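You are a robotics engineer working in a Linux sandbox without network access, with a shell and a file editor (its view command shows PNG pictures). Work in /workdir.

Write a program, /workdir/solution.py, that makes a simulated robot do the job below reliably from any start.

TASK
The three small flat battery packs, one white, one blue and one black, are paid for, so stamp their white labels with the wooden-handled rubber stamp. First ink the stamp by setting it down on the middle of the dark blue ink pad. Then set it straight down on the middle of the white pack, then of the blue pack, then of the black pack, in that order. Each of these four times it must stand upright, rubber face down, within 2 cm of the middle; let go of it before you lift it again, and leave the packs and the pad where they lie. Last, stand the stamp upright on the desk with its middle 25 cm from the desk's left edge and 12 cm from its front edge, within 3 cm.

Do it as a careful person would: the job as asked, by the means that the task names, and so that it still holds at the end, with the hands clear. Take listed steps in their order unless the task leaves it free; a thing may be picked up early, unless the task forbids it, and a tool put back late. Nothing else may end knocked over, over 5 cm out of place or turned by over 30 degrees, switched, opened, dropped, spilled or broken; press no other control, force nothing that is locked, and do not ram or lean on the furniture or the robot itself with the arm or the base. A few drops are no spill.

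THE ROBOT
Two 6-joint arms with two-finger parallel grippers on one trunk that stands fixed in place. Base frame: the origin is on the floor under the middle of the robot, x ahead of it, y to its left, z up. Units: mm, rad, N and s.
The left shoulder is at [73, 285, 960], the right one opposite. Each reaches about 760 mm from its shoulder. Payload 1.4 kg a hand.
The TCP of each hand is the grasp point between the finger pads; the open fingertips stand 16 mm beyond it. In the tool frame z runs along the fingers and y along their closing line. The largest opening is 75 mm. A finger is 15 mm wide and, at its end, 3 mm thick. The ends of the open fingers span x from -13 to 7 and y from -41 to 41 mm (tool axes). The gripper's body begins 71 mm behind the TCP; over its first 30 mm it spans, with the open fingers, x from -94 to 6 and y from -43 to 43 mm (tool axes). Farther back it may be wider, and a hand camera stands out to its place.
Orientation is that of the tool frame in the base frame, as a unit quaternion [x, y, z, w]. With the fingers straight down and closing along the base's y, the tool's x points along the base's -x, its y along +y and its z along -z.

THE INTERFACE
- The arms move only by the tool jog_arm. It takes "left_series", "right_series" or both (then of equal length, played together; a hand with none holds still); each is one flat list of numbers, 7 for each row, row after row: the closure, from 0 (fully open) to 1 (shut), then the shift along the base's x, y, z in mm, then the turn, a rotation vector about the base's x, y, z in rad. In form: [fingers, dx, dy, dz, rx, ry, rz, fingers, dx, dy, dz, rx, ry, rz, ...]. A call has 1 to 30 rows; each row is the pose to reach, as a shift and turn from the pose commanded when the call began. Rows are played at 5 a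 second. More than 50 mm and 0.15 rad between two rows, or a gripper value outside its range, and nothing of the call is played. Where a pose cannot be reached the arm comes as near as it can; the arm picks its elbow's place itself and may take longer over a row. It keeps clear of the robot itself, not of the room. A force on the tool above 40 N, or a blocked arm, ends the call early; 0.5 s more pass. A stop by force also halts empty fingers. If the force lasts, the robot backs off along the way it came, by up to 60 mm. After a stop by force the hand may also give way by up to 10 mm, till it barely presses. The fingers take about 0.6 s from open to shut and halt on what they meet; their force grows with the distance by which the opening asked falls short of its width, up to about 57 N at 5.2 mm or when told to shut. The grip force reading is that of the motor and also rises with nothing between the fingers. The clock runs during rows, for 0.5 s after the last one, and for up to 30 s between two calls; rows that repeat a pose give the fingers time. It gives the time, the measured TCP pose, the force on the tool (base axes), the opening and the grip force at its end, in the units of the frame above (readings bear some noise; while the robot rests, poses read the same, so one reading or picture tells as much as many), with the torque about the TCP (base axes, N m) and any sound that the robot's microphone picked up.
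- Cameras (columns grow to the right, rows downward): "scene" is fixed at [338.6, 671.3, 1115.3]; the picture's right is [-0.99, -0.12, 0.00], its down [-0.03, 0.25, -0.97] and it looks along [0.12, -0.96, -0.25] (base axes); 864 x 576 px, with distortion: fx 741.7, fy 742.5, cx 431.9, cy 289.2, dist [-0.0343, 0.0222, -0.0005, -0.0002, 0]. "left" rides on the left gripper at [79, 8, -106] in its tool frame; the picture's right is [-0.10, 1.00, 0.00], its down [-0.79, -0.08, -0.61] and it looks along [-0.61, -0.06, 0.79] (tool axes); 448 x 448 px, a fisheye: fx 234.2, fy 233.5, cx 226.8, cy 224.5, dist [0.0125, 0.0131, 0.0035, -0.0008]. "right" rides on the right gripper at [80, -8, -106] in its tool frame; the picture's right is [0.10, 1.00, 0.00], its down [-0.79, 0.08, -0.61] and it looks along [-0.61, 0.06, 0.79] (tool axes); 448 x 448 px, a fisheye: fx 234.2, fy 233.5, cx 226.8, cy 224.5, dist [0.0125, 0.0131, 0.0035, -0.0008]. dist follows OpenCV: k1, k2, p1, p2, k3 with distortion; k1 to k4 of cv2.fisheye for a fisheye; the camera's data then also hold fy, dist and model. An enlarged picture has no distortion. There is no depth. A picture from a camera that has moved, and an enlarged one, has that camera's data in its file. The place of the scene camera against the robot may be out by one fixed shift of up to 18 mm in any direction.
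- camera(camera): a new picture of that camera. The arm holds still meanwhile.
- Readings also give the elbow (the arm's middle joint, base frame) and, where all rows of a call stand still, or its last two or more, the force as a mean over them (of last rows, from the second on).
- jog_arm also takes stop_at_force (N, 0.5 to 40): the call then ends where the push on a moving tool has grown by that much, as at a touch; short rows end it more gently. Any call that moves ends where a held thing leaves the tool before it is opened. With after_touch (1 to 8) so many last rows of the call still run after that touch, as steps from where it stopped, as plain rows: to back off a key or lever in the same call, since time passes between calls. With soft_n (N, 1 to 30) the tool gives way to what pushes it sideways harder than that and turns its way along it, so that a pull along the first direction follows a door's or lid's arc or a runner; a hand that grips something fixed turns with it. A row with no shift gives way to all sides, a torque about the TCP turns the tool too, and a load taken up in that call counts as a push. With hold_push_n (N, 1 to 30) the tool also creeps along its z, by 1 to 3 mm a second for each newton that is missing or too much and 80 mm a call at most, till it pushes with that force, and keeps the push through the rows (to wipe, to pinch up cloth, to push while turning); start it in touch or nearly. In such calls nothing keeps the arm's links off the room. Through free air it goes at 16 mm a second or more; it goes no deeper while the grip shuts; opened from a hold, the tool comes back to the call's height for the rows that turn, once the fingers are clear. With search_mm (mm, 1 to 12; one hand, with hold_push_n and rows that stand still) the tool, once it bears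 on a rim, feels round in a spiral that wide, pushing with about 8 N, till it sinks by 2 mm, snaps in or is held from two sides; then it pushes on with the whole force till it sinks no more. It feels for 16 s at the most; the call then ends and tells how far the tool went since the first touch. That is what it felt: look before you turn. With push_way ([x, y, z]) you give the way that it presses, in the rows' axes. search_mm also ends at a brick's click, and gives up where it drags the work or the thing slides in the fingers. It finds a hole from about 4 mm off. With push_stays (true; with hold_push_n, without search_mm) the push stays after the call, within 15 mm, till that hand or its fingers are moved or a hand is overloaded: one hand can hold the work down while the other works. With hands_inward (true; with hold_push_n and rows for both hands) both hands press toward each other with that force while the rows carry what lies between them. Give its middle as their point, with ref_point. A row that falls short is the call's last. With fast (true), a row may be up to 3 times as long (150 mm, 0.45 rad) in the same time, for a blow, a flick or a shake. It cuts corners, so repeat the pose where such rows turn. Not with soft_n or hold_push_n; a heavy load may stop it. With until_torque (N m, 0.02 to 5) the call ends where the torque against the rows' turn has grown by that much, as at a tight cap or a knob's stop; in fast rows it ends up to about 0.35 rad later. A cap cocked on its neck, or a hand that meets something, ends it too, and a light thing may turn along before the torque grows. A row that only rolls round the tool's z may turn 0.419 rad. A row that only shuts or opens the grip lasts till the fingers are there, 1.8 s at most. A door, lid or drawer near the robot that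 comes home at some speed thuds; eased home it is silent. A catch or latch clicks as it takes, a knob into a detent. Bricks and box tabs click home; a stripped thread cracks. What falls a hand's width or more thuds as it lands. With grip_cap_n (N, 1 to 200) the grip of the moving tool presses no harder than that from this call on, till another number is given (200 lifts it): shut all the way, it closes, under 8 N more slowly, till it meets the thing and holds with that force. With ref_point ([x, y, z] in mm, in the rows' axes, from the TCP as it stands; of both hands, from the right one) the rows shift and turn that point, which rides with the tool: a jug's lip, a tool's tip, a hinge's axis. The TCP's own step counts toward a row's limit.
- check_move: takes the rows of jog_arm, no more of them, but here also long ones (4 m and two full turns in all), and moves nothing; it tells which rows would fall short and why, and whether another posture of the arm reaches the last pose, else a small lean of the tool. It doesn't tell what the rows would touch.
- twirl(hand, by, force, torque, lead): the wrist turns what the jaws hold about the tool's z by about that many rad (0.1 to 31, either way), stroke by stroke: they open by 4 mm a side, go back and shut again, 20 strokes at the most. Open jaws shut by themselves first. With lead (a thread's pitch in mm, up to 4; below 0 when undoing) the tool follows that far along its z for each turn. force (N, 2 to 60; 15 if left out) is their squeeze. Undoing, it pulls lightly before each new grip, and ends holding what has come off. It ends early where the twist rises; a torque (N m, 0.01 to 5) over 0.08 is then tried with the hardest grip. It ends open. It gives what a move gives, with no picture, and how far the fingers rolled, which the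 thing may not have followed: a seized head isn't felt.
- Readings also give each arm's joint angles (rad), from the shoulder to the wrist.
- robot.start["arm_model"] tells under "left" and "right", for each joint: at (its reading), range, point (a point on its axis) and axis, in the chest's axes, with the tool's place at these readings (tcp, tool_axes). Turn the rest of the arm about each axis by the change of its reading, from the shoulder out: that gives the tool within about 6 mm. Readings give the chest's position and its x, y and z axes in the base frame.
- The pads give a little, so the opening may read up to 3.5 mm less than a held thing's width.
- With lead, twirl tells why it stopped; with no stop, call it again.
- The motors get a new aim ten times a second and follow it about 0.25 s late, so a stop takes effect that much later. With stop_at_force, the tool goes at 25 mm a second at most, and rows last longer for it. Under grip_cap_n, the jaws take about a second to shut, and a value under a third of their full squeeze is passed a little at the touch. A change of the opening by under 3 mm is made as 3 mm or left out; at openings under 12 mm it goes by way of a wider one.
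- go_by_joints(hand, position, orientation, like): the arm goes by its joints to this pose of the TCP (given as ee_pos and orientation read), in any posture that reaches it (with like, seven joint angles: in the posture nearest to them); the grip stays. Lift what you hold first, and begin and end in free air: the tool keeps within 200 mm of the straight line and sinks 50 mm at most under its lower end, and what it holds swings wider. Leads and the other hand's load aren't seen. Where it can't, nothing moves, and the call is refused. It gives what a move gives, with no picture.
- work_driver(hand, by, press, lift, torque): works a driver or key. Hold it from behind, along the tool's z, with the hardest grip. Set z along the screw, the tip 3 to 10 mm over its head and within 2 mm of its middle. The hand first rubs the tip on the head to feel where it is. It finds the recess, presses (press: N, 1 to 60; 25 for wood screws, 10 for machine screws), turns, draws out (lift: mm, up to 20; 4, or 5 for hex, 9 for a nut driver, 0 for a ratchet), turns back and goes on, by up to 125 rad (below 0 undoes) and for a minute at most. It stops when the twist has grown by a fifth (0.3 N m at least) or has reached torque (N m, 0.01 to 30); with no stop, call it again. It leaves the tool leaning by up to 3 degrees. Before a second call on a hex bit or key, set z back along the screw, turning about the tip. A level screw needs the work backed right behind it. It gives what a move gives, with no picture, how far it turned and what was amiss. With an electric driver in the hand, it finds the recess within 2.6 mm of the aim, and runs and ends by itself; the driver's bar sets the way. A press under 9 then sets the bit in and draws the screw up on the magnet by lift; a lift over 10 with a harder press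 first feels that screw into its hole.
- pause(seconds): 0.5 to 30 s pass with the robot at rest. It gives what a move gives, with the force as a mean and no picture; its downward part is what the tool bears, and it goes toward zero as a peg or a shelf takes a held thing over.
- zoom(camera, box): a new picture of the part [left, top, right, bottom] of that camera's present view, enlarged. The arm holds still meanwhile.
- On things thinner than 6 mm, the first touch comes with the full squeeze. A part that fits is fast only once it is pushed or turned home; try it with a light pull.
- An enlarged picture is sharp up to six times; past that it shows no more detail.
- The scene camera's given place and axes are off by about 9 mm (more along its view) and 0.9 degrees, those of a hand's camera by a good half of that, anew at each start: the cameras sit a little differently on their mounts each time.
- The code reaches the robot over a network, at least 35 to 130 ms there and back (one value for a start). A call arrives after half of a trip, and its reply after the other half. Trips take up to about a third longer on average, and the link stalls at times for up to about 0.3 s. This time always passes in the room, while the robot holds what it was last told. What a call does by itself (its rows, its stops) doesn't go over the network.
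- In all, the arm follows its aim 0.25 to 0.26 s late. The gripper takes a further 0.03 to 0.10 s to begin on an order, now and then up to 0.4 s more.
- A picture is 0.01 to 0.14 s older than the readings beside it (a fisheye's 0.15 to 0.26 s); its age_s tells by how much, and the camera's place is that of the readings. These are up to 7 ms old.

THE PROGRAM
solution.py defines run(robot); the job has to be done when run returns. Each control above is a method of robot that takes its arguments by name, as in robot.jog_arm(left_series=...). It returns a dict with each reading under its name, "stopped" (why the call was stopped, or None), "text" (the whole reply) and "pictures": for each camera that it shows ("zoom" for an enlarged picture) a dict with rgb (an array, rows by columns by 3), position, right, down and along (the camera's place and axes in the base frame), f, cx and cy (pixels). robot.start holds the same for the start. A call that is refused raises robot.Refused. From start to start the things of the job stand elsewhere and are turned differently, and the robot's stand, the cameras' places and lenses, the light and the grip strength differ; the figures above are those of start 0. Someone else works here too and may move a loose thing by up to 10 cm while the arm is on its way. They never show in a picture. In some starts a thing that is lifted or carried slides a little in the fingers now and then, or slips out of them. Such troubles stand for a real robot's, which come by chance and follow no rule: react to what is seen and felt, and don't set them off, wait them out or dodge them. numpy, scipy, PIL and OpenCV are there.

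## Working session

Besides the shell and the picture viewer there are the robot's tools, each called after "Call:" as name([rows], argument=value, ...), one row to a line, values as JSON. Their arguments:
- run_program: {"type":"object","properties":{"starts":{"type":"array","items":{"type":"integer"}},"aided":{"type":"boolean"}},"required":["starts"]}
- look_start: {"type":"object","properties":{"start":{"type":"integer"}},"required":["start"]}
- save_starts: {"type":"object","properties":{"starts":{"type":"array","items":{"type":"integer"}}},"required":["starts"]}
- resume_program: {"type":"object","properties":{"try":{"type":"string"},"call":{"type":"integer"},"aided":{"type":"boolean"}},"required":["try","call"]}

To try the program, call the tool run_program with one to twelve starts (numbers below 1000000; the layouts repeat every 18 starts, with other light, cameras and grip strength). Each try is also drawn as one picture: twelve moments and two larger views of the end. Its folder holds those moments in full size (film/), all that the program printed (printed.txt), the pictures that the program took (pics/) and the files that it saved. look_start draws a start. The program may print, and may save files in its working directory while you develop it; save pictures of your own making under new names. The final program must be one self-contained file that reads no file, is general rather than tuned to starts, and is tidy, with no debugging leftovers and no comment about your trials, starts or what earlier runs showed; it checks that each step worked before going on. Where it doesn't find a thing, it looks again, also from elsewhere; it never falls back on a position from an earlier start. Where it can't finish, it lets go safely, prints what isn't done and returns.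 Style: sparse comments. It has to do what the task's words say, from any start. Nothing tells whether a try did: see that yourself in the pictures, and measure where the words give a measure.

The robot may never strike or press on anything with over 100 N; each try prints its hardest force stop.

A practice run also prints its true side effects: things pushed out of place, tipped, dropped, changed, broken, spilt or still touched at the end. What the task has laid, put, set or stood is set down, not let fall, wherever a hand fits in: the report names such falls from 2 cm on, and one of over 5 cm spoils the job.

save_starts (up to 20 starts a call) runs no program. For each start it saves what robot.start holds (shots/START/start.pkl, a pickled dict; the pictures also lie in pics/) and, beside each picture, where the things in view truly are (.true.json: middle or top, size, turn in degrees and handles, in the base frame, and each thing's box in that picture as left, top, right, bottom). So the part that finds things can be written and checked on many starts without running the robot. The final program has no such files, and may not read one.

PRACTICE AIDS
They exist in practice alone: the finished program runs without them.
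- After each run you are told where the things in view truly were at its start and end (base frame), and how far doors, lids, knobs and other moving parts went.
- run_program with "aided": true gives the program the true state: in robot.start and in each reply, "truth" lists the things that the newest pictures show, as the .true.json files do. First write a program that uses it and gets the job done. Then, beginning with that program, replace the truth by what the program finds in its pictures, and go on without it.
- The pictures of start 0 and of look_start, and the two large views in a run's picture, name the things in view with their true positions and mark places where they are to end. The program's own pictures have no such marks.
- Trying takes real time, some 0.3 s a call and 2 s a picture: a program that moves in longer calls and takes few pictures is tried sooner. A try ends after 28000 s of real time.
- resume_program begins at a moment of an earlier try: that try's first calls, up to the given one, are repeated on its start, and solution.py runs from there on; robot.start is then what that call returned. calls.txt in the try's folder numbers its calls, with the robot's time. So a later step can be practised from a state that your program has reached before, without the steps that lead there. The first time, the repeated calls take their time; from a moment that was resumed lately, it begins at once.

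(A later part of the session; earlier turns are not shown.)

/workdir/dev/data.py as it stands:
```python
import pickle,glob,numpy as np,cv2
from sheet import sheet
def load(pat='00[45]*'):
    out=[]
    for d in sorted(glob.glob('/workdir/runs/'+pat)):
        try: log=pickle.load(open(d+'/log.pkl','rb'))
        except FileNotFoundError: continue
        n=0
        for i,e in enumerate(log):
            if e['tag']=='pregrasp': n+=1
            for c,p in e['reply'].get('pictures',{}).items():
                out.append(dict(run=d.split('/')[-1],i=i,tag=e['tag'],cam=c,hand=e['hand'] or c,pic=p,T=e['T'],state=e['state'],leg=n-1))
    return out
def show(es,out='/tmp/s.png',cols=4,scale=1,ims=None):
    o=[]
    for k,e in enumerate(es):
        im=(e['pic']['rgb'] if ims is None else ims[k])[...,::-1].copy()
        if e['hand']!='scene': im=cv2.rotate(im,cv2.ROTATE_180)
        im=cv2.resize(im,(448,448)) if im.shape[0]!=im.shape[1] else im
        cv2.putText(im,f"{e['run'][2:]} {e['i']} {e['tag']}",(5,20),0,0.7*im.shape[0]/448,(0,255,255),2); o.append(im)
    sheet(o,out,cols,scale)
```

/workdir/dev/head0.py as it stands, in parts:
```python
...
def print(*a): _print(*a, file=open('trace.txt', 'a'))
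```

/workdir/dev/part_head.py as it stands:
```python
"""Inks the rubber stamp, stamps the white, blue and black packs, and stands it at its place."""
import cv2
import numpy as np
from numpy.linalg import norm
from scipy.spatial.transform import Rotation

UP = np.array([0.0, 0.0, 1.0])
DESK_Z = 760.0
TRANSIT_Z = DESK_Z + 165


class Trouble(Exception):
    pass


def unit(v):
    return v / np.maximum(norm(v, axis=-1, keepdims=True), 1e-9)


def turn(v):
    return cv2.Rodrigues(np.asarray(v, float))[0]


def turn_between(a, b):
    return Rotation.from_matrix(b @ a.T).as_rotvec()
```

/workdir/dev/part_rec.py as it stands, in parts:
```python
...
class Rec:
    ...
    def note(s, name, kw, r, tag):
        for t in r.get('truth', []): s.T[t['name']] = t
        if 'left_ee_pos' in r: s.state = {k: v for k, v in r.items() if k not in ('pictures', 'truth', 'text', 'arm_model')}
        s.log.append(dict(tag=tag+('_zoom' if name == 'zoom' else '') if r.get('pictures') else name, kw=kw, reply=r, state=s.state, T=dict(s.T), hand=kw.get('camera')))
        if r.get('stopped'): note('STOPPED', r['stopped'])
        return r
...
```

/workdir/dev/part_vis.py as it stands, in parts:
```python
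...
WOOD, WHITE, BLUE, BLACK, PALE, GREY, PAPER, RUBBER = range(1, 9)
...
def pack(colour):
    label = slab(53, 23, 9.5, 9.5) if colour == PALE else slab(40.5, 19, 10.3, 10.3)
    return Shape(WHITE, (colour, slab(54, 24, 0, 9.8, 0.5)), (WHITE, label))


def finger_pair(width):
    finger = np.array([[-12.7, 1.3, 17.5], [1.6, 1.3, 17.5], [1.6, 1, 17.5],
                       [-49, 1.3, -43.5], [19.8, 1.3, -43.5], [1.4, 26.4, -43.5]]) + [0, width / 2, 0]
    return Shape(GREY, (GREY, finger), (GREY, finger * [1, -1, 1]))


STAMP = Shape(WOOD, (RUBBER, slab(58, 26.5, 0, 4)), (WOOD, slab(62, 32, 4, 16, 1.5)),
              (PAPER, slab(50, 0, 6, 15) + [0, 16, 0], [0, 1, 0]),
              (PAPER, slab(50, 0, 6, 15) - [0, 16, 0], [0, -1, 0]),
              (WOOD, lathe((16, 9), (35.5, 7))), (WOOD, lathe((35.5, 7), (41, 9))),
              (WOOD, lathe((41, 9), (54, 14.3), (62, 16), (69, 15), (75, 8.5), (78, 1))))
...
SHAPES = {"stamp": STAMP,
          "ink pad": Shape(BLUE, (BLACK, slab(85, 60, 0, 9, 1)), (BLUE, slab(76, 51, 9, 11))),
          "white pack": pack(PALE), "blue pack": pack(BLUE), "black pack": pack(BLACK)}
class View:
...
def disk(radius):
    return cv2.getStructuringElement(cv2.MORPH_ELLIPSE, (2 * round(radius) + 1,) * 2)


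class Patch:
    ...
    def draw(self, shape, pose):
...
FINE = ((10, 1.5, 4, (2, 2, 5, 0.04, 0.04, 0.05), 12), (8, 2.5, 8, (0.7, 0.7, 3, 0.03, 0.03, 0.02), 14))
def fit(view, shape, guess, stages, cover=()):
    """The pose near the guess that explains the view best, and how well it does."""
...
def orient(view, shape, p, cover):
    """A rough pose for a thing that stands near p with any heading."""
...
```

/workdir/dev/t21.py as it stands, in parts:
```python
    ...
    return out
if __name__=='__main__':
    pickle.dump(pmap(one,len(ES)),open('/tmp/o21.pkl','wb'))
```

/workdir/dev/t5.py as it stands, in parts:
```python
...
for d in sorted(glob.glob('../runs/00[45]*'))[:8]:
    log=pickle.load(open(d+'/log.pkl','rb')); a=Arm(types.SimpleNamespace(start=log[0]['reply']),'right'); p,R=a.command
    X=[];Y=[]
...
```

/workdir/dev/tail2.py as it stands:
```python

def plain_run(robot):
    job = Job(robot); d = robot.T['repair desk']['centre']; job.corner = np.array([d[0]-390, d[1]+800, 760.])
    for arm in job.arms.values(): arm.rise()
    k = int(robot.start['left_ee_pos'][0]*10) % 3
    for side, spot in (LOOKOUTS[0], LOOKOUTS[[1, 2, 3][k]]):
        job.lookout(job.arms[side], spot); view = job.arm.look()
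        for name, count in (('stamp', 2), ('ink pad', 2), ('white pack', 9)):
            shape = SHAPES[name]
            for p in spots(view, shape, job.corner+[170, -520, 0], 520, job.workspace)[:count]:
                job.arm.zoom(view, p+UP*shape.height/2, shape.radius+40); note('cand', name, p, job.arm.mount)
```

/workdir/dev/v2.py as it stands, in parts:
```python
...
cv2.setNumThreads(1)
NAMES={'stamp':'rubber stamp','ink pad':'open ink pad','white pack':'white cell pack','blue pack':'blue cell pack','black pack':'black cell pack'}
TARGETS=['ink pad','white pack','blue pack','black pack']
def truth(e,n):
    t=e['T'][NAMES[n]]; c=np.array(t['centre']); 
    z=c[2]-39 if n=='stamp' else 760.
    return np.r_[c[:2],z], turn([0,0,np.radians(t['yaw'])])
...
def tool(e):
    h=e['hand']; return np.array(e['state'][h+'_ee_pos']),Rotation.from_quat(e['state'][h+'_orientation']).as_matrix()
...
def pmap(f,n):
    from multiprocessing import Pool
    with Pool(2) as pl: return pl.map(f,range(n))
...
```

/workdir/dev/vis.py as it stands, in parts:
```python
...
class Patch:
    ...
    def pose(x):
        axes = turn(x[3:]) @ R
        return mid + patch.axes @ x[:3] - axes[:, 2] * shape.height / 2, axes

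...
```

```bash
cd /workdir/dev; cat > t27.py <<'E'
from v2 import *
def cands():
    out=[]
    for d in sorted(glob.glob('/workdir/runs/01[45]_*')):
        log=pickle.load(open(d+'/log.pkl','rb')); T=log[-1]['T']; vi=0
        for i,e in enumerate(log):
            if e['tag']=='plain_run': full=e; vi+=1
            if e['tag']=='note' and e['note'][0]=='cand':
                z=log[i-1]; _,name,p,mount=e['note']; c=dict(run=d.split('/')[-1],vi=vi,name=name,p=p,T=T,state=z['state'],hand=z['hand'],pic=z['reply']['pictures']['zoom'],full=full['reply']['pictures'][z['hand']],mount=mount,i=i,tag=name)
                ds={n:norm((truth(c,n)[0]-p)[:2]) for n in SHAPES if SHAPES[n].cue==SHAPES[name].cue}; n=min(ds,key=ds.get); c['who']=n if ds[n]<55 else '-'
                out.append(c)
    return out
C=cands()
def feats(P,shape,pose):
    image=P.draw(shape,pose); f={}
    mean=lambda x,m: float(x[m&P.seen].sum()/max((m&P.seen).sum(),m.sum()/2,1))
    f['body']=mean(P.maps[shape.colours[0]],image==shape.colours[0]) if shape is not STAMP else 0
    f['cue']=mean(P.maps[shape.cue],image==shape.cue)
    f['all']=mean(np.take_along_axis(P.maps,image[None],0)[0],(image>0)&(image<PAPER))
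    halo=(cv2.dilate(image,disk(7*P.scale))>0)&(cv2.dilate(image,disk(2*P.scale))==0)
    f['halo']=mean(np.maximum(P.maps[[WOOD,WHITE,BLUE,BLACK,GREY]].max(0),0),halo)
    f['hseen']=float(P.seen[halo].mean()) if halo.any() else 0
    lab=(cv2.erode(np.uint8(image==shape.cue),disk(1.5*P.scale))>0)&P.seen; g=np.nan_to_num(P.rgb.mean(2))
    top=cv2.morphologyEx(g,cv2.MORPH_CLOSE,disk(1.5*P.scale))
    f['text']=float((1-g/np.maximum(top,1))[lab].mean()) if lab.any() else 0
    f['seen']=float(P.seen[image>0].mean()) if image.any() else 0
    return f
MODELS={'white':pack(PALE),'blue':pack(BLUE),'black':pack(BLACK),'grey':pack(GREY)}
W=[c for c in C if c['name']=='white pack']
def one(k):
    c=W[k]; tp=tool(c); v=View(c['pic'],-tp[1]@c['mount']); cover=[(finger_pair(75),tp)]; out={}
    for m,sh in MODELS.items():
        g,_=orient(v,sh,c['p'],cover); pose,l=fit(v,sh,g,FINE[:1],cover); out[m]=dict(feats(fit.patch,sh,pose),z=pose[0][2]-760,dist=norm(pose[0]-v.at),d=norm((pose[0]-c['p'])[:2]))
    return out
if __name__=='__main__':
    print(len(C),len(W))
    for n in SHAPES:
        for vi in (1,2):
            r=[]
            for run in sorted({c['run'] for c in C}):
                L=[c['who'] for c in C if c['run']==run and c['vi']==vi and SHAPES[c['name']].cue==SHAPES[n].cue]; r.append(str(L.index(n)) if n in L else '-')
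            print(n,vi,''.join(r))
    pickle.dump(pmap(one,len(W)),open('/tmp/o27.pkl','wb'))
E
time python t27.py
cat > t28.py <<'E'
from t27 import *
O=pickle.load(open('/tmp/o27.pkl','rb'))
def stat(ts,ks=('body','cue','all','halo','hseen','text','z')):
    return ' '.join(f"{k}:"+'/'.join((f'{x:.2f}' if k!='z' else f'{x:.0f}') for x in np.percentile([t[k] for t in ts],[0,8,50,92,100])) for k in ks)
for who in ('white pack','blue pack','black pack','-'):
    S=[o for c,o in zip(W,O) if c['who']==who and (who=='-' or c['hand']=='right')]; print(who,len(S))
    for m in MODELS: print('  ',m[:5],stat([o[m] for o in S]))
E
python t28.py
```

```text
582 432
stamp 1 100000000100000-00010000
stamp 2 10--00000001000000000000
ink pad 1 000000000000000000000000
ink pad 2 000000000-00000-00000000
white pack 1 111132235222221221232223
white pack 2 360122221-222-12-1-76522
blue pack 1 222311120311112112121312
blue pack 2 14121141---311-1-2812311
black pack 1 000000011100000000000000
black pack 2 036000000-0-000000001000
white pack 37
   white body:-0.36/-0.20/0.29/0.47/0.49 cue:0.40/0.73/0.92/0.94/0.96 all:0.37/0.59/0.72/0.83/0.86 halo:0.00/0.00/0.00/0.07/0.27 hseen:1.00/1.00/1.00/1.00/1.00 text:0.06/0.08/0.10/0.12/0.13 z:-23/-18/-7/4/9
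   blue body:-1.00/-1.00/-1.00/-0.88/-0.79 cue:0.51/0.81/0.93/0.99/1.00 all:-0.26/-0.10/-0.02/0.07/0.15 halo:0.00/0.00/0.00/0.30/0.35 hseen:1.00/1.00/1.00/1.00/1.00 text:0.08/0.10/0.13/0.17/0.17 z:-46/-33/-9/10/15
   black body:-1.00/-1.00/-0.99/-0.89/-0.62 cue:0.57/0.81/0.95/0.99/1.00 all:-0.24/-0.10/-0.02/0.08/0.15 halo:0.00/0.00/0.01/0.28/0.34 hseen:1.00/1.00/1.00/1.00/1.00 text:0.07/0.08/0.12/0.16/0.18 z:-39/-25/-8/9/12
   grey body:-0.98/-0.97/-0.88/-0.71/-0.32 cue:0.53/0.80/0.95/0.99/1.00 all:-0.19/-0.04/0.04/0.13/0.26 halo:0.00/0.00/0.01/0.13/0.29 hseen:1.00/1.00/1.00/1.00/1.00 text:0.07/0.09/0.12/0.16/0.19 z:-30/-23/-5/12/16
blue pack 36
   white body:-0.91/-0.87/-0.74/-0.38/0.09 cue:0.21/0.29/0.50/0.67/0.74 all:-0.11/0.07/0.21/0.34/0.48 halo:0.00/0.12/0.22/0.31/0.35 hseen:1.00/1.00/1.00/1.00/1.00 text:0.09/0.10/0.13/0.16/0.17 z:-57/-51/-42/-24/-12
   blue body:0.71/0.78/0.87/0.95/0.98 cue:0.69/0.84/0.92/0.95/0.98 all:0.74/0.83/0.89/0.93/0.94 halo:0.00/0.00/0.00/0.04/0.08 hseen:1.00/1.00/1.00/1.00/1.00 text:0.10/0.12/0.16/0.19/0.19 z:-25/-19/-12/-3/8
   black body:-1.00/-1.00/-0.99/-0.92/-0.78 cue:0.70/0.83/0.91/0.96/0.99 all:-0.16/-0.13/-0.05/0.05/0.11 halo:0.00/0.00/0.00/0.04/0.09 hseen:1.00/1.00/1.00/1.00/1.00 text:0.10/0.12/0.15/0.19/0.20 z:-28/-21/-12/-6/5
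   grey body:-1.00/-0.99/-0.94/-0.84/-0.83 cue:0.70/0.83/0.90/0.95/0.98 all:-0.16/-0.13/-0.03/0.09/0.12 halo:0.00/0.00/0.00/0.05/0.13 hseen:1.00/1.00/1.00/1.00/1.00 text:0.10/0.12/0.15/0.18/0.19 z:-28/-21/-13/-4/5
black pack 39
   white body:-0.52/-0.32/-0.19/-0.05/0.25 cue:0.23/0.48/0.59/0.73/0.77 all:0.19/0.32/0.45/0.61/0.66 halo:0.00/0.00/0.06/0.31/0.34 hseen:0.64/1.00/1.00/1.00/1.00 text:0.08/0.10/0.14/0.18/0.19 z:-46/-41/-23/-12/-7
   blue body:-0.96/-0.90/-0.65/-0.52/-0.45 cue:0.27/0.71/0.93/0.99/1.00 all:-0.21/-0.03/0.16/0.26/0.28 halo:0.00/0.00/0.01/0.08/0.11 hseen:0.69/1.00/1.00/1.00/1.00 text:0.10/0.12/0.16/0.19/0.20 z:-24/-18/-10/-2/1
   black body:-0.71/-0.46/0.31/0.49/0.66 cue:0.30/0.71/0.93/0.99/1.00 all:-0.01/0.09/0.63/0.73/0.78 halo:0.00/0.00/0.00/0.07/0.11 hseen:0.69/1.00/1.00/1.00/1.00 text:0.09/0.12/0.15/0.19/0.20 z:-22/-17/-9/-2/1
   grey body:0.36/0.53/0.70/0.81/0.84 cue:0.28/0.70/0.93/0.99/1.00 all:0.48/0.60/0.82/0.89/0.89 halo:0.00/0.00/0.00/0.08/0.10 hseen:0.69/1.00/1.00/1.00/1.00 text:0.09/0.12/0.15/0.19/0.20 z:-22/-18/-9/-3/-0
- 299
   white body:-0.90/-0.18/0.27/0.50/0.50 cue:-1.00/-0.86/0.91/1.00/1.00 all:-0.95/-0.28/0.56/0.87/0.90 halo:0.00/0.00/0.60/0.99/1.00 hseen:0.00/0.51/1.00/1.00/1.00 text:0.00/0.00/0.02/0.14/0.18 z:-60/-7/27/60/83
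   blue body:-1.00/-1.00/-0.80/0.00/0.98 cue:-1.00/-0.44/0.71/1.00/1.00 all:-1.00/-0.53/0.01/0.16/0.90 halo:0.00/0.00/0.62/0.88/1.00 hseen:0.00/0.30/1.00/1.00/1.00 text:0.00/0.00/0.01/0.11/0.34 z:-55/-31/-4/15/29
   black body:-1.00/-1.00/-0.57/0.60/0.87 cue:-1.00/-0.44/0.81/1.00/1.00 all:-1.00/-0.61/0.07/0.58/0.70 halo:0.00/0.02/0.60/0.94/1.00 hseen:0.00/0.56/1.00/1.00/1.00 text:0.00/0.00/0.01/0.12/0.20 z:-52/-26/4/26/36
   grey body:-1.00/-0.98/-0.17/0.95/1.00 cue:-1.00/-0.42/0.80/1.00/1.00 all:-1.00/-0.51/0.18/0.79/0.93 halo:0.00/0.01/0.63/0.95/1.00 hseen:0.00/0.62/1.00/1.00/1.00 text:0.00/0.00/0.02/0.14/0.42 z:-53/-21/10/36/58
real	1m22.028s
user	2m41.453s
sys	0m0.680s
```

```bash
cd /workdir/dev; ls; cat build.sh; cat part_head.py; cat part_vis.py
```

```text
aided.py
build.sh
data.py
ev.py
head0.py
kin.py
part_arm.py
part_head.py
part_job.py
part_rec.py
part_vis.py
sheet.py
t1.py
t10.py
t11.py
t12.py
t13.py
t14.py
t15.py
t16.py
t17.py
t18.py
t19.py
t2.py
t20.py
t21.py
t22.py
t23.py
t24.py
t25.py
t26.py
t27.py
t28.py
t3.py
t4.py
t5.py
t6.py
t7.py
t8.py
t9.py
tail0.py
tail1.py
tail2.py
v2.py
vis.py
#!/bin/sh
cd /workdir/dev; cat part_head.py part_vis.py part_arm.py part_job.py part_rec.py $1 > ../solution.py; python -c "import ast;ast.parse(open('../solution.py').read())"
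"""Inks the rubber stamp, stamps the white, blue and black packs, and stands it at its place."""
import cv2
import numpy as np
from numpy.linalg import norm
from scipy.spatial.transform import Rotation

UP = np.array([0.0, 0.0, 1.0])
DESK_Z = 760.0
TRANSIT_Z = DESK_Z + 165


class Trouble(Exception):
    pass


def unit(v):
    return v / np.maximum(norm(v, axis=-1, keepdims=True), 1e-9)


def turn(v):
    return cv2.Rodrigues(np.asarray(v, float))[0]


def turn_between(a, b):
    return Rotation.from_matrix(b @ a.T).as_rotvec()



# Colours of the parts of things; each has a map of evidence in a picture.
WOOD, WHITE, BLUE, BLACK, PALE, GREY, PAPER, RUBBER = range(1, 9)


def slab(length, width, low, high, bevel=0.0):
    corners = np.array([[1, 1, 1], [1, -1, 1], [-1, -1, 1], [-1, 1, 1]], float)
    half = np.array([length, width, high - low]) / 2
    cuts = [half - bevel * (1 - axis) for axis in np.eye(3)]
    return np.vstack([np.vstack([corners, -corners]) * cut for cut in cuts]) + UP * (low + high) / 2


def lathe(*profile):
    around = np.linspace(0, 2 * np.pi, 20, endpoint=False)
    return np.array([[r * np.cos(t), r * np.sin(t), z] for z, r in profile for t in around])


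class Shape:
    """Convex parts (colour, points, and for a sticker its normal), painted in order."""

    def __init__(self, cue, *parts):
        self.cue, self.colours = cue, [part[0] for part in parts]
        self.normals = np.array([part[2] if len(part) > 2 else [0, 0, 0] for part in parts], float)
        self.points = np.vstack([part[1] for part in parts])
        self.ends = np.cumsum([0] + [len(part[1]) for part in parts])
        self.width, self.height = np.ptp(self.points[:, 1]), self.points[:, 2].max()
        self.radius = norm(self.points - UP * self.height / 2, axis=1).max()

    def middle(self, pose):
        return pose[0] + pose[1][:, 2] * self.height / 2


def pack(colour):
    label = slab(53, 23, 9.5, 9.5) if colour == PALE else slab(40.5, 19, 10.3, 10.3)
    return Shape(WHITE, (colour, slab(54, 24, 0, 9.8, 0.5)), (WHITE, label))


def finger_pair(width):
    finger = np.array([[-12.7, 1.3, 17.5], [1.6, 1.3, 17.5], [1.6, 1, 17.5],
                       [-49, 1.3, -43.5], [19.8, 1.3, -43.5], [1.4, 26.4, -43.5]]) + [0, width / 2, 0]
    return Shape(GREY, (GREY, finger), (GREY, finger * [1, -1, 1]))


STAMP = Shape(WOOD, (RUBBER, slab(58, 26.5, 0, 4)), (WOOD, slab(62, 32, 4, 16, 1.5)),
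              (PAPER, slab(50, 0, 6, 15) + [0, 16, 0], [0, 1, 0]),
              (PAPER, slab(50, 0, 6, 15) - [0, 16, 0], [0, -1, 0]),
              (WOOD, lathe((16, 9), (35.5, 7))), (WOOD, lathe((35.5, 7), (41, 9))),
              (WOOD, lathe((41, 9), (54, 14.3), (62, 16), (69, 15), (75, 8.5), (78, 1))))
KNOB_HEIGHT = 61.0
SHAPES = {"stamp": STAMP,
          "ink pad": Shape(BLUE, (BLACK, slab(85, 60, 0, 9, 1)), (BLUE, slab(76, 51, 9, 11))),
          "white pack": pack(PALE), "blue pack": pack(BLUE), "black pack": pack(BLACK)}


class View:
    def __init__(self, picture, shift=0.0):
        self.at = np.array(picture["position"]) + shift
        self.axes = np.column_stack([picture[key] for key in ("right", "down", "along")])
        self.focal = np.array([picture["f"], picture.get("fy", picture["f"])])
        self.centre = np.array([picture["cx"], picture["cy"]]) - 0.5
        self.fisheye = picture.get("dist")
        self.rgb = cv2.GaussianBlur(np.float32(picture["rgb"]), (0, 0), 0.6)
        if self.fisheye is not None:
            v, u = np.indices(self.rgb.shape[:2])
            self.rgb[np.hypot(u - self.centre[0], v - self.centre[1]) > 240] = np.nan

    def project(self, points):
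        x = (points - self.at) @ self.axes
        r = np.maximum(norm(x[..., :2], axis=-1, keepdims=True), 1e-9)
        angle = np.minimum(np.arctan2(r, x[..., 2:]), 1.5)
        if self.fisheye is None:
            spread = np.tan(angle)
        else:
            spread = angle * np.polyval([*self.fisheye[::-1], 1], angle ** 2)
        return self.centre + self.focal * x[..., :2] * spread / r

    def sample(self, points):
        rgb = cv2.remap(self.rgb, np.float32(self.project(points)), None, cv2.INTER_CUBIC,
                        borderValue=(np.nan,) * 3)
        return np.maximum(rgb, 0)


def level_grid(centre, reach, pitch, yaw=0.0):
    span = np.arange(-reach, reach + 1, pitch)
    x, y = np.meshgrid(span, span, indexing="ij")
    return centre + np.dstack([x, y, 0 * x]) @ turn(UP * yaw).T


def tones_of(rgb):
    r, g, b = np.moveaxis(np.log(rgb + 6), -1, 0)
    return np.stack([r - g, g - b, np.log(rgb.mean(-1) + 6)], -1)


def desk_tone(tones):
    red, yellow, light = known = tones[np.isfinite(tones[..., 0])].T
    likely = (red > 0.04) & (yellow > 0.04) & (yellow < 0.36) & (light > 3.8)
    return np.median(known[:, likely], axis=1) if likely.sum() > 20 else np.array([0.15, 0.17, 4.9])


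def evidence(rgb):
    """For each colour a map from -1 (surely not) to 1, judged against the desk's own tone."""
    tones = tones_of(rgb)
    red, yellow, light = np.moveaxis(tones - desk_tone(tones), -1, 0)
    paleness = -red - yellow - 0.25 * np.clip(light, -0.3, 0.3)
    wood = np.minimum((yellow - 0.16) / 0.1, (red + 0.03) / 0.05)
    blue = (-0.25 - tones[..., 1]) / 0.15
    white = np.minimum((paleness - 0.14) / 0.06, -blue)
    pale = np.minimum(np.minimum((paleness - 0.07) / 0.08, -blue), 0.5)
    black = np.minimum((-light - 1.3) / 0.3, -np.maximum(blue, wood))
    grey = np.maximum(black, np.minimum((-light - 0.4) / 0.3, white))
    maps = np.clip([0 * red, wood, white, blue, black, pale, grey, np.minimum(-wood, 0.3), 0 * red], -1, 1)
    maps[[WOOD, BLUE, WHITE, PALE]] = np.maximum(maps[[WOOD, BLUE, WHITE, PALE]], -np.clip((light + 2) / 0.7, 0, 1))
    maps[[WHITE, PALE]] = np.minimum(maps[[WHITE, PALE]], np.clip((light + 1) / 0.4, -0.2, 1))
    return np.float32(np.nan_to_num(maps))


def disk(radius):
    return cv2.getStructuringElement(cv2.MORPH_ELLIPSE, (2 * round(radius) + 1,) * 2)


class Patch:
    """A part of a view as a camera aimed right at it would show it, at `scale` pixels a mm."""

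    def __init__(self, view, centre, half, scale, cover=()):
        self.at, self.scale, self.size = view.at, scale, int(2 * half * scale)
        along = unit(centre - view.at)
        right = unit(np.cross(view.axes[:, 1], along))
        self.axes = np.column_stack([right, np.cross(along, right), along])
        self.focal = scale * norm(centre - view.at)
        v, u = (np.indices((self.size,) * 2) - self.size / 2) / self.focal
        self.rgb = rgb = view.sample(self.at + np.dstack([u, v, np.ones_like(u)]) @ self.axes.T)
        self.seen = np.isfinite(rgb[..., 0])
        for shape, pose in cover:
            self.seen &= cv2.dilate(self.draw(shape, pose), disk(1.3 * scale)) == 0
        self.maps = evidence(rgb) * self.seen
        lettered = cv2.erode(cv2.morphologyEx(self.maps[PALE], cv2.MORPH_CLOSE, disk(scale)), disk(scale)) > 0.2
        level = cv2.GaussianBlur(np.nan_to_num(rgb.mean(2), nan=100), (0, 0), 4 * scale) + 20
        self.edges = []
        for axis in (0, 1):
            step = np.diff(rgb, axis=axis, append=np.nan)
            grey = step.mean(2, keepdims=True)
            edge = np.sqrt(norm(grey + 3 * (step - grey), axis=2) * scale / level)
            edge = np.where(lettered, np.minimum(edge, 0.25), edge)
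            self.edges.append(np.float32(np.nan_to_num(edge - 0.2) * self.seen))

    def draw(self, shape, pose):
        p, R = pose
        x = (shape.points @ R.T + (p - self.at)) @ self.axes
        uv = np.int32(16 * (self.size / 2 + self.focal * x[:, :2] / np.maximum(x[:, 2:], 10)))
        shown = shape.normals @ R.T @ (self.at - p) >= 16 * shape.normals.any(1)
        image = np.zeros((self.size,) * 2, np.uint8)
        for k in np.flatnonzero(shown):
            outline = cv2.convexHull(uv[shape.ends[k]:shape.ends[k + 1]])
            cv2.fillConvexPoly(image, outline, shape.colours[k], shift=4)
        return image

    def score(self, shape, pose, sharp=0.0):
        image = self.draw(shape, pose).ravel()
        inside = np.flatnonzero(image)
        total = self.maps.reshape(len(self.maps), -1)[image[inside], inside].sum() / self.scale ** 2
        for edge, step in zip(self.edges, (self.size, 1)) if sharp else ():
            total += sharp * edge.ravel()[:-step][image[step:] != image[:-step]].sum() / self.scale
        return total

    def terms(self, shape, pose):
        image = self.draw(shape, pose)
        halo = (cv2.dilate(image, disk(7 * self.scale)) > 0) & (cv2.dilate(image, disk(2 * self.scale)) == 0)
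        mean = lambda values: values.sum() / (len(values) + 10 * self.scale ** 2)
        out = {c: mean(self.maps[c][(image == c) & self.seen]) for c in dict.fromkeys(shape.colours) if c < PAPER}
        out['halo'] = mean(np.maximum(self.maps[shape.cue], 0)[halo & self.seen])
        out['dark'] = mean(np.maximum(self.maps[[BLUE, BLACK]].max(0), 0)[halo & self.seen])
        out['seen'] = self.seen[image > 0].mean() if image.any() else 0
        return out

    def likeness(self, shape, pose):
        """Near 1 where the shape's colours show inside its outline and end there."""
        image = self.draw(shape, pose)
        agreed = np.take_along_axis(self.maps, image[None], 0)[0]
        inside = min(agreed[part].sum() / max((part & self.seen).sum(), part.sum() / 2, 1)
                     for part in ((image > 0) & (image < PAPER), image == shape.cue))
        halo = (cv2.dilate(image, disk(7 * self.scale)) > 0) & (cv2.dilate(image, disk(2 * self.scale)) == 0)
        spilled = np.maximum(self.maps[[c for c in shape.colours if c < PALE]].max(0), 0)
        return inside - spilled[halo].sum() / max((halo & self.seen).sum(), 1)


def climb(score, spread, rounds, count=36):
    """Maximises a score near zero by the cross-entropy method."""
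    random = np.random.default_rng(0)
    mean, cov = np.zeros(len(spread)), np.diag(np.square(spread, dtype=float))
    for _ in range(rounds):
        steps = random.multivariate_normal(0 * mean, cov, count // 2)
        steps = np.vstack([steps, -steps])
        best = steps[np.argsort([-score(mean + step) for step in steps])[:count // 4]]
        mean, cov = mean + best.mean(0), 0.4 * cov + 0.6 * best.T @ best / len(best)
    return mean


# Stages of a fit: margin, scale, weight of edges, spread of the search, rounds.
ROUGH = (22, 1.0, 0, (6, 6, 6, 0.03, 0.03, 0.15), 8)
FINE = ((10, 1.5, 4, (2, 2, 5, 0.04, 0.04, 0.05), 12), (8, 2.5, 8, (0.7, 0.7, 3, 0.03, 0.03, 0.02), 14))


def fit(view, shape, guess, stages, cover=()):
    """The pose near the guess that explains the view best, and how well it does."""
    pose = guess
    for margin, scale, sharp, spread, rounds in stages:
        middle, axes = shape.middle(pose), pose[1]
        patch = Patch(view, middle, shape.radius + margin, scale, cover)

        def moved(x):
            R = turn(x[3:]) @ axes
            return middle + patch.axes @ x[:3] - R[:, 2] * shape.height / 2, R

        def score(x):
            p, R = moved(x)
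            rise, tilt = p[2] - guess[0][2], norm(R[:, 2] - guess[1][:, 2])
            return patch.score(shape, (p, R), sharp) - 6 * ((rise / 30) ** 2 + (rise / 15) ** 4 + (tilt / 0.08) ** 2)

        pose = moved(climb(score, spread, rounds))
    fit.patch = patch
    return pose, patch.likeness(shape, pose)


def spots(view, shape, centre, reach, allowed):
    """Places on the desk where a blob of the shape's colour and size shows, the likeliest first."""
    grid, blur = level_grid(centre, reach, 2.0), shape.width / 8
    layers = [np.maximum(evidence(view.sample(grid + UP * z))[shape.cue], 0) for z in np.arange(8, shape.height, 28)]
    blob = np.min([cv2.GaussianBlur(layer, (0, 0), blur) for layer in layers], 0)
    blob -= cv2.GaussianBlur(layers[0], (0, 0), 4 * blur)
    peaks = (blob == cv2.dilate(blob, disk(17))) & (blob > 0.1) & allowed(grid)
    return grid[peaks][np.argsort(-blob[peaks])]


def orient(view, shape, p, cover):
    """A rough pose for a thing that stands near p with any heading."""
    for _ in range(2):
        patch = Patch(view, p + UP * shape.height / 2, shape.radius + 5, 1.0, cover)
        poses = [(p, turn(UP * yaw)) for yaw in np.arange(0, np.pi, 0.2)]
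        pose, likeness = fit(view, shape, max(poses, key=lambda pose: patch.score(shape, pose)), [ROUGH], cover)
        p = pose[0]
    return (p, turn(UP * np.arctan2(pose[1][1, 0], pose[1][0, 0]))), likeness


def desk_corner(view, guess, reach, length):
    """The desk's front left corner within reach of the guess, its axes, and how plain both edges are."""
    pitch, best = 2.0, (0.0, guess, np.eye(3))
    count = int(length / pitch)
    for yaw in np.arange(-0.16, 0.161, 0.01):
        grid = level_grid(guess, reach + length, pitch, yaw)
        tones = tones_of(cv2.GaussianBlur(view.sample(grid), (3, 3), 0)) * [4, 4, 1]
        edges = []
        for axis, inward, size, anchor in ((0, 1, (count, 1), (count - 1, 0)), (1, -1, (1, count), (0, 0))):
            step = np.roll(tones, -inward, axis) - np.roll(tones, inward, axis)
            edge = np.tanh(norm(step, axis=2) / 0.6) * (step[..., 2] > -0.05)
            total, seen = (cv2.blur(x, size, anchor=anchor) for x in (np.nan_to_num(edge), 1.0 * np.isfinite(edge)))
            edges.append(total / np.maximum(seen, 0.5))
        plain = np.sqrt(np.abs(edges[0] * edges[1])) * (np.abs(grid - guess).max(2) < reach)
        if plain.max() > best[0]:
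            best = plain.max(), grid.reshape(-1, 3)[plain.argmax()], turn(UP * yaw)
    return best
```

```bash
cd /workdir/dev; cat part_arm.py; cat part_rec.py
```

```text
class Arm:
    """One arm with its camera. Its straight moves allow for the friction in its joints."""

    STIFFNESS = np.array([80, 80, 80, 80, 10, 10]) * 1e3

    def __init__(self, robot, side):
        self.robot, self.side, self.closure = robot, side, 0.0
        model = robot.start["arm_model"][side]
        self.live = [i for i, axis in enumerate(model["axis"]) if any(axis)]
        self.zero, self.limits, points, axes = (
            np.array(model[key])[self.live] for key in ("at", "range", "point", "axis"))
        chest = np.array(robot.start["chest position"])
        self.points, self.axes = points + chest, unit(axes)
        self.tcp = np.array(model["tcp"]) + chest
        self.tool = Rotation.from_matrix(np.array(model["tool_axes"]).T).as_matrix()
        self.base = self.points[0, :2]
        # How far the command leads each joint that turns forward or backward.
        self.lead = np.array([[3, 11, 7, 7, 2, 2], [-3, -16, -10, -12, -2, -2]]) * 1e-3
        self.mount = None
        self.read(robot.start)
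        self.command = self.p, self.R

    def read(self, reply):
        self.q = np.array(reply[self.side + "_joint angles"])[self.live]
        self.p = np.array(reply[self.side + "_ee_pos"], float)
        self.R = Rotation.from_quat(reply[self.side + "_orientation"]).as_matrix()
        self.width = reply[self.side + "_width"]

    def forward(self, q):
        R, shift, points, axes = np.eye(3), np.zeros(3), [], []
        for point, axis, angle in zip(self.points, self.axes, q - self.zero):
            points.append(R @ point + shift)
            axes.append(R @ axis)
            step = turn(axis * angle)
            shift, R = shift + R @ (point - step @ point), R @ step
        p = R @ self.tcp + shift
        return p, R @ self.tool, np.hstack([np.cross(axes, p - points), 200 * np.array(axes)]).T

    def solve(self, p, R, q):
        for _ in range(40):
            at, axes, J = self.forward(q)
            miss = np.r_[p - at, 200 * turn_between(axes, R)]
            if norm(miss) < 0.02:
                break
            step = np.linalg.solve(J.T @ J + 25 * np.eye(6), J.T @ miss)
            q = np.clip(q + step / max(1, 3 * np.abs(step).max()), *self.limits.T)
        return q, norm(miss)

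    def facing(self, p, lean, roll=0.0):
        """Tool axes at p, with the fingers leaning away from the arm's foot."""
        dx, dy = p[:2] - self.base
        return Rotation.from_euler("ZYZ", [np.arctan2(dy, dx), np.pi - lean, roll]).as_matrix()

    def play(self, poses, **options):
        for first in range(0, len(poses), 30):
            p0, R0 = self.command
            part = poses[first:first + 30]
            rows = np.array([[self.closure, *(p - p0), *turn_between(R0, R)] for p, R in part])
            reply = self.robot.jog_arm(**{self.side + "_series": rows.ravel().tolist()}, **options)
            self.read(reply)
            self.command = part[-1]
            if reply["stopped"]:
                self.command = self.p, self.R
                return False
        return True

    def move(self, *legs, step=35.0):
        """Straight legs through the given (position, axes) pairs."""
        q, (p0, R0, _) = self.q, self.forward(self.q)
        lead = self.solve(*self.command, q)[0] - q
        lead = np.clip(lead, *self.lead[::-1])
        poses, anchor, run = [], q, np.zeros(6)
        for p1, R1 in legs:
            spin = turn_between(R0, R1)
            count = int(1.3 * max(norm(p1 - p0) / step, norm(spin) / 0.09)) + 1
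            for u in np.arange(1, count + 1) / count:
                u = u - 0.3 * np.sin(2 * np.pi * u) / (2 * np.pi)
                q, miss = self.solve(p0 + u * (p1 - p0), turn(u * spin) @ R0, q)
                if miss > 2:
                    raise Trouble(f"the {self.side} hand cannot reach {np.round(p1)}")
                moved = np.where(np.abs(q - anchor) > 0.002, q - anchor, 0)
                run = np.where(moved * run < 0, 0, run) + moved
                anchor = np.where(moved != 0, q, anchor)
                lead = np.select([moved > 0, moved < 0], self.lead, lead)
                poses.append(self.forward(q + lead)[:2])
            p0, R0 = p1, R1
        if not self.play(poses + poses[-1:]):
            raise Trouble(f"the {self.side} hand was stopped on its way")
        seen = np.clip(q + lead - self.q, -0.035, 0.035)
        for row, sliding in enumerate((run > 0.015, run < -0.015)):
            self.lead[row] += 0.4 * sliding * (seen - self.lead[row])
        self.lead[0] = np.maximum(self.lead[0], self.lead[1])

    def settle(self, p, R, within=2.0, step=15.0):
        for _ in range(4):
            self.move((p, R), step=step)
            if norm(self.p - p) < within:
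                break

    def go(self, p, lean, step=35.0):
        self.move((np.array(p, float), self.facing(np.array(p, float), lean)), step=step)

    def press(self, force):
        """Pushes straight down by winding up the soft joints, then unwinds them. Gives the sag."""
        top, q = self.p[2], self.solve(*self.command, self.q)[0]
        wind = -force * self.forward(self.q)[2][2] / self.STIFFNESS
        self.play([self.forward(q + u * wind)[:2] for u in (0.2, 0.4, 0.6, 0.8, 1, 1)])
        sag, q, rest = top - self.p[2], self.solve(*self.command, self.q)[0], self.q + self.lead.mean(0)
        self.play([self.forward(q + u * (rest - q))[:2] for u in (0.2, 0.4, 0.6, 0.8, 1)])
        return sag

    def fingers(self, closure):
        self.closure = closure
        self.play([self.command])

    def holding(self):
        return self.closure > 0 and 12 < self.width < 45

    def cover(self):
        return [(finger_pair(self.width), (self.p, self.R))]

    def rise(self):
        if self.p[2] < TRANSIT_Z - 20:
            self.move((self.p + (TRANSIT_Z - self.p[2]) * UP - 30 * unit(self.R[:, 2] * [1, 1, 0]), self.R))

    def park(self):
        spot = np.array([300, 1.1 * self.base[1], 990])
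        if norm(self.p - spot) > 25:
            self.rise()
            self.go(spot, 0.2)

    def shift(self):
        return 0.0 if self.mount is None else -self.R @ self.mount

    def look(self):
        return View(self.robot.camera(camera=self.side)["pictures"][self.side], self.shift())

    def zoom(self, view, centre, radius):
        half = np.clip(view.focal[0] * radius / norm(centre - view.at), 38, 200)
        u, v = np.clip(view.project(centre), half, np.array(view.rgb.shape[1::-1]) - half)
        box = [int(u - half), int(v - half), int(u + half), int(v + half)]
        return View(self.robot.zoom(camera=self.side, box=box)["pictures"]["zoom"], self.shift())

    def calibrate(self):
        """Finds how the camera sits on its mount, from the open fingers seen against the desk."""
        patch, fingers = Patch(self.look(), self.p + self.R @ [10, 0, 10], 62, 2.0), finger_pair(self.width)
        self.mount = climb(lambda x: patch.score(fingers, (self.p + self.R @ x, self.R), 8) - x @ x, [4] * 3, 16)


import pickle, sys, traceback
REC = None
def brief(x):
    if isinstance(x, np.ndarray): return str(np.round(x, 1)) if x.ndim == 1 else ''
    if isinstance(x, (float, np.floating)): return f'{x:.2f}'
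    if isinstance(x, tuple): return brief(x[0]) if x else ''
    if isinstance(x, list): return ''
    if isinstance(x, dict): return ' '.join(f'{k}:{v:.2f}' for k, v in x.items())
    return str(x)
def note(*a):
    REC.log.append(dict(tag='note', note=[x for x in a if not isinstance(x, list)], reply={}, T=dict(REC.T), state=REC.state))
    s = REC.T.get('rubber stamp'); t = f"  || {np.round(s['centre'], 1)} z{s['foot_top_z'][0]:.1f} t{s['tilt']}" if s else ''
    print(f"[{REC.n} {REC.state.get('clock')}]", *map(brief, a), t, file=open('trace.txt', 'a'))
class Rec:
    def __init__(s, robot):
        s.robot = robot; s.start = robot.start; s.Refused = robot.Refused; s.log = []; s.T = {}; s.state = {}; s.n = 0
        s.note('start', {}, robot.start, 'start')
    def note(s, name, kw, r, tag):
        for t in r.get('truth', []): s.T[t['name']] = t
        if 'left_ee_pos' in r: s.state = {k: v for k, v in r.items() if k not in ('pictures', 'truth', 'text', 'arm_model')}
        s.log.append(dict(tag=tag+('_zoom' if name == 'zoom' else '') if r.get('pictures') else name, kw=kw, reply=r, state=s.state, T=dict(s.T), hand=kw.get('camera')))
        if r.get('stopped'): note('STOPPED', r['stopped'])
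        return r
    def __getattr__(s, name):
        def call(**kw):
            s.n += 1
            if s.n > 450: raise SystemError('watchdog')
            names = [f.name for f in traceback.extract_stack() if f.name not in ('call', 'look', 'zoom', 'confirm', 'find', 'see_stamp')]
            return s.note(name, kw, getattr(s.robot, name)(**kw), names[-1])
        return call
plain_run = run
def run(robot):
    global REC
    REC = Rec(robot)
    try: plain_run(REC)
    finally: pickle.dump(REC.log, open('log.pkl', 'wb'))
```

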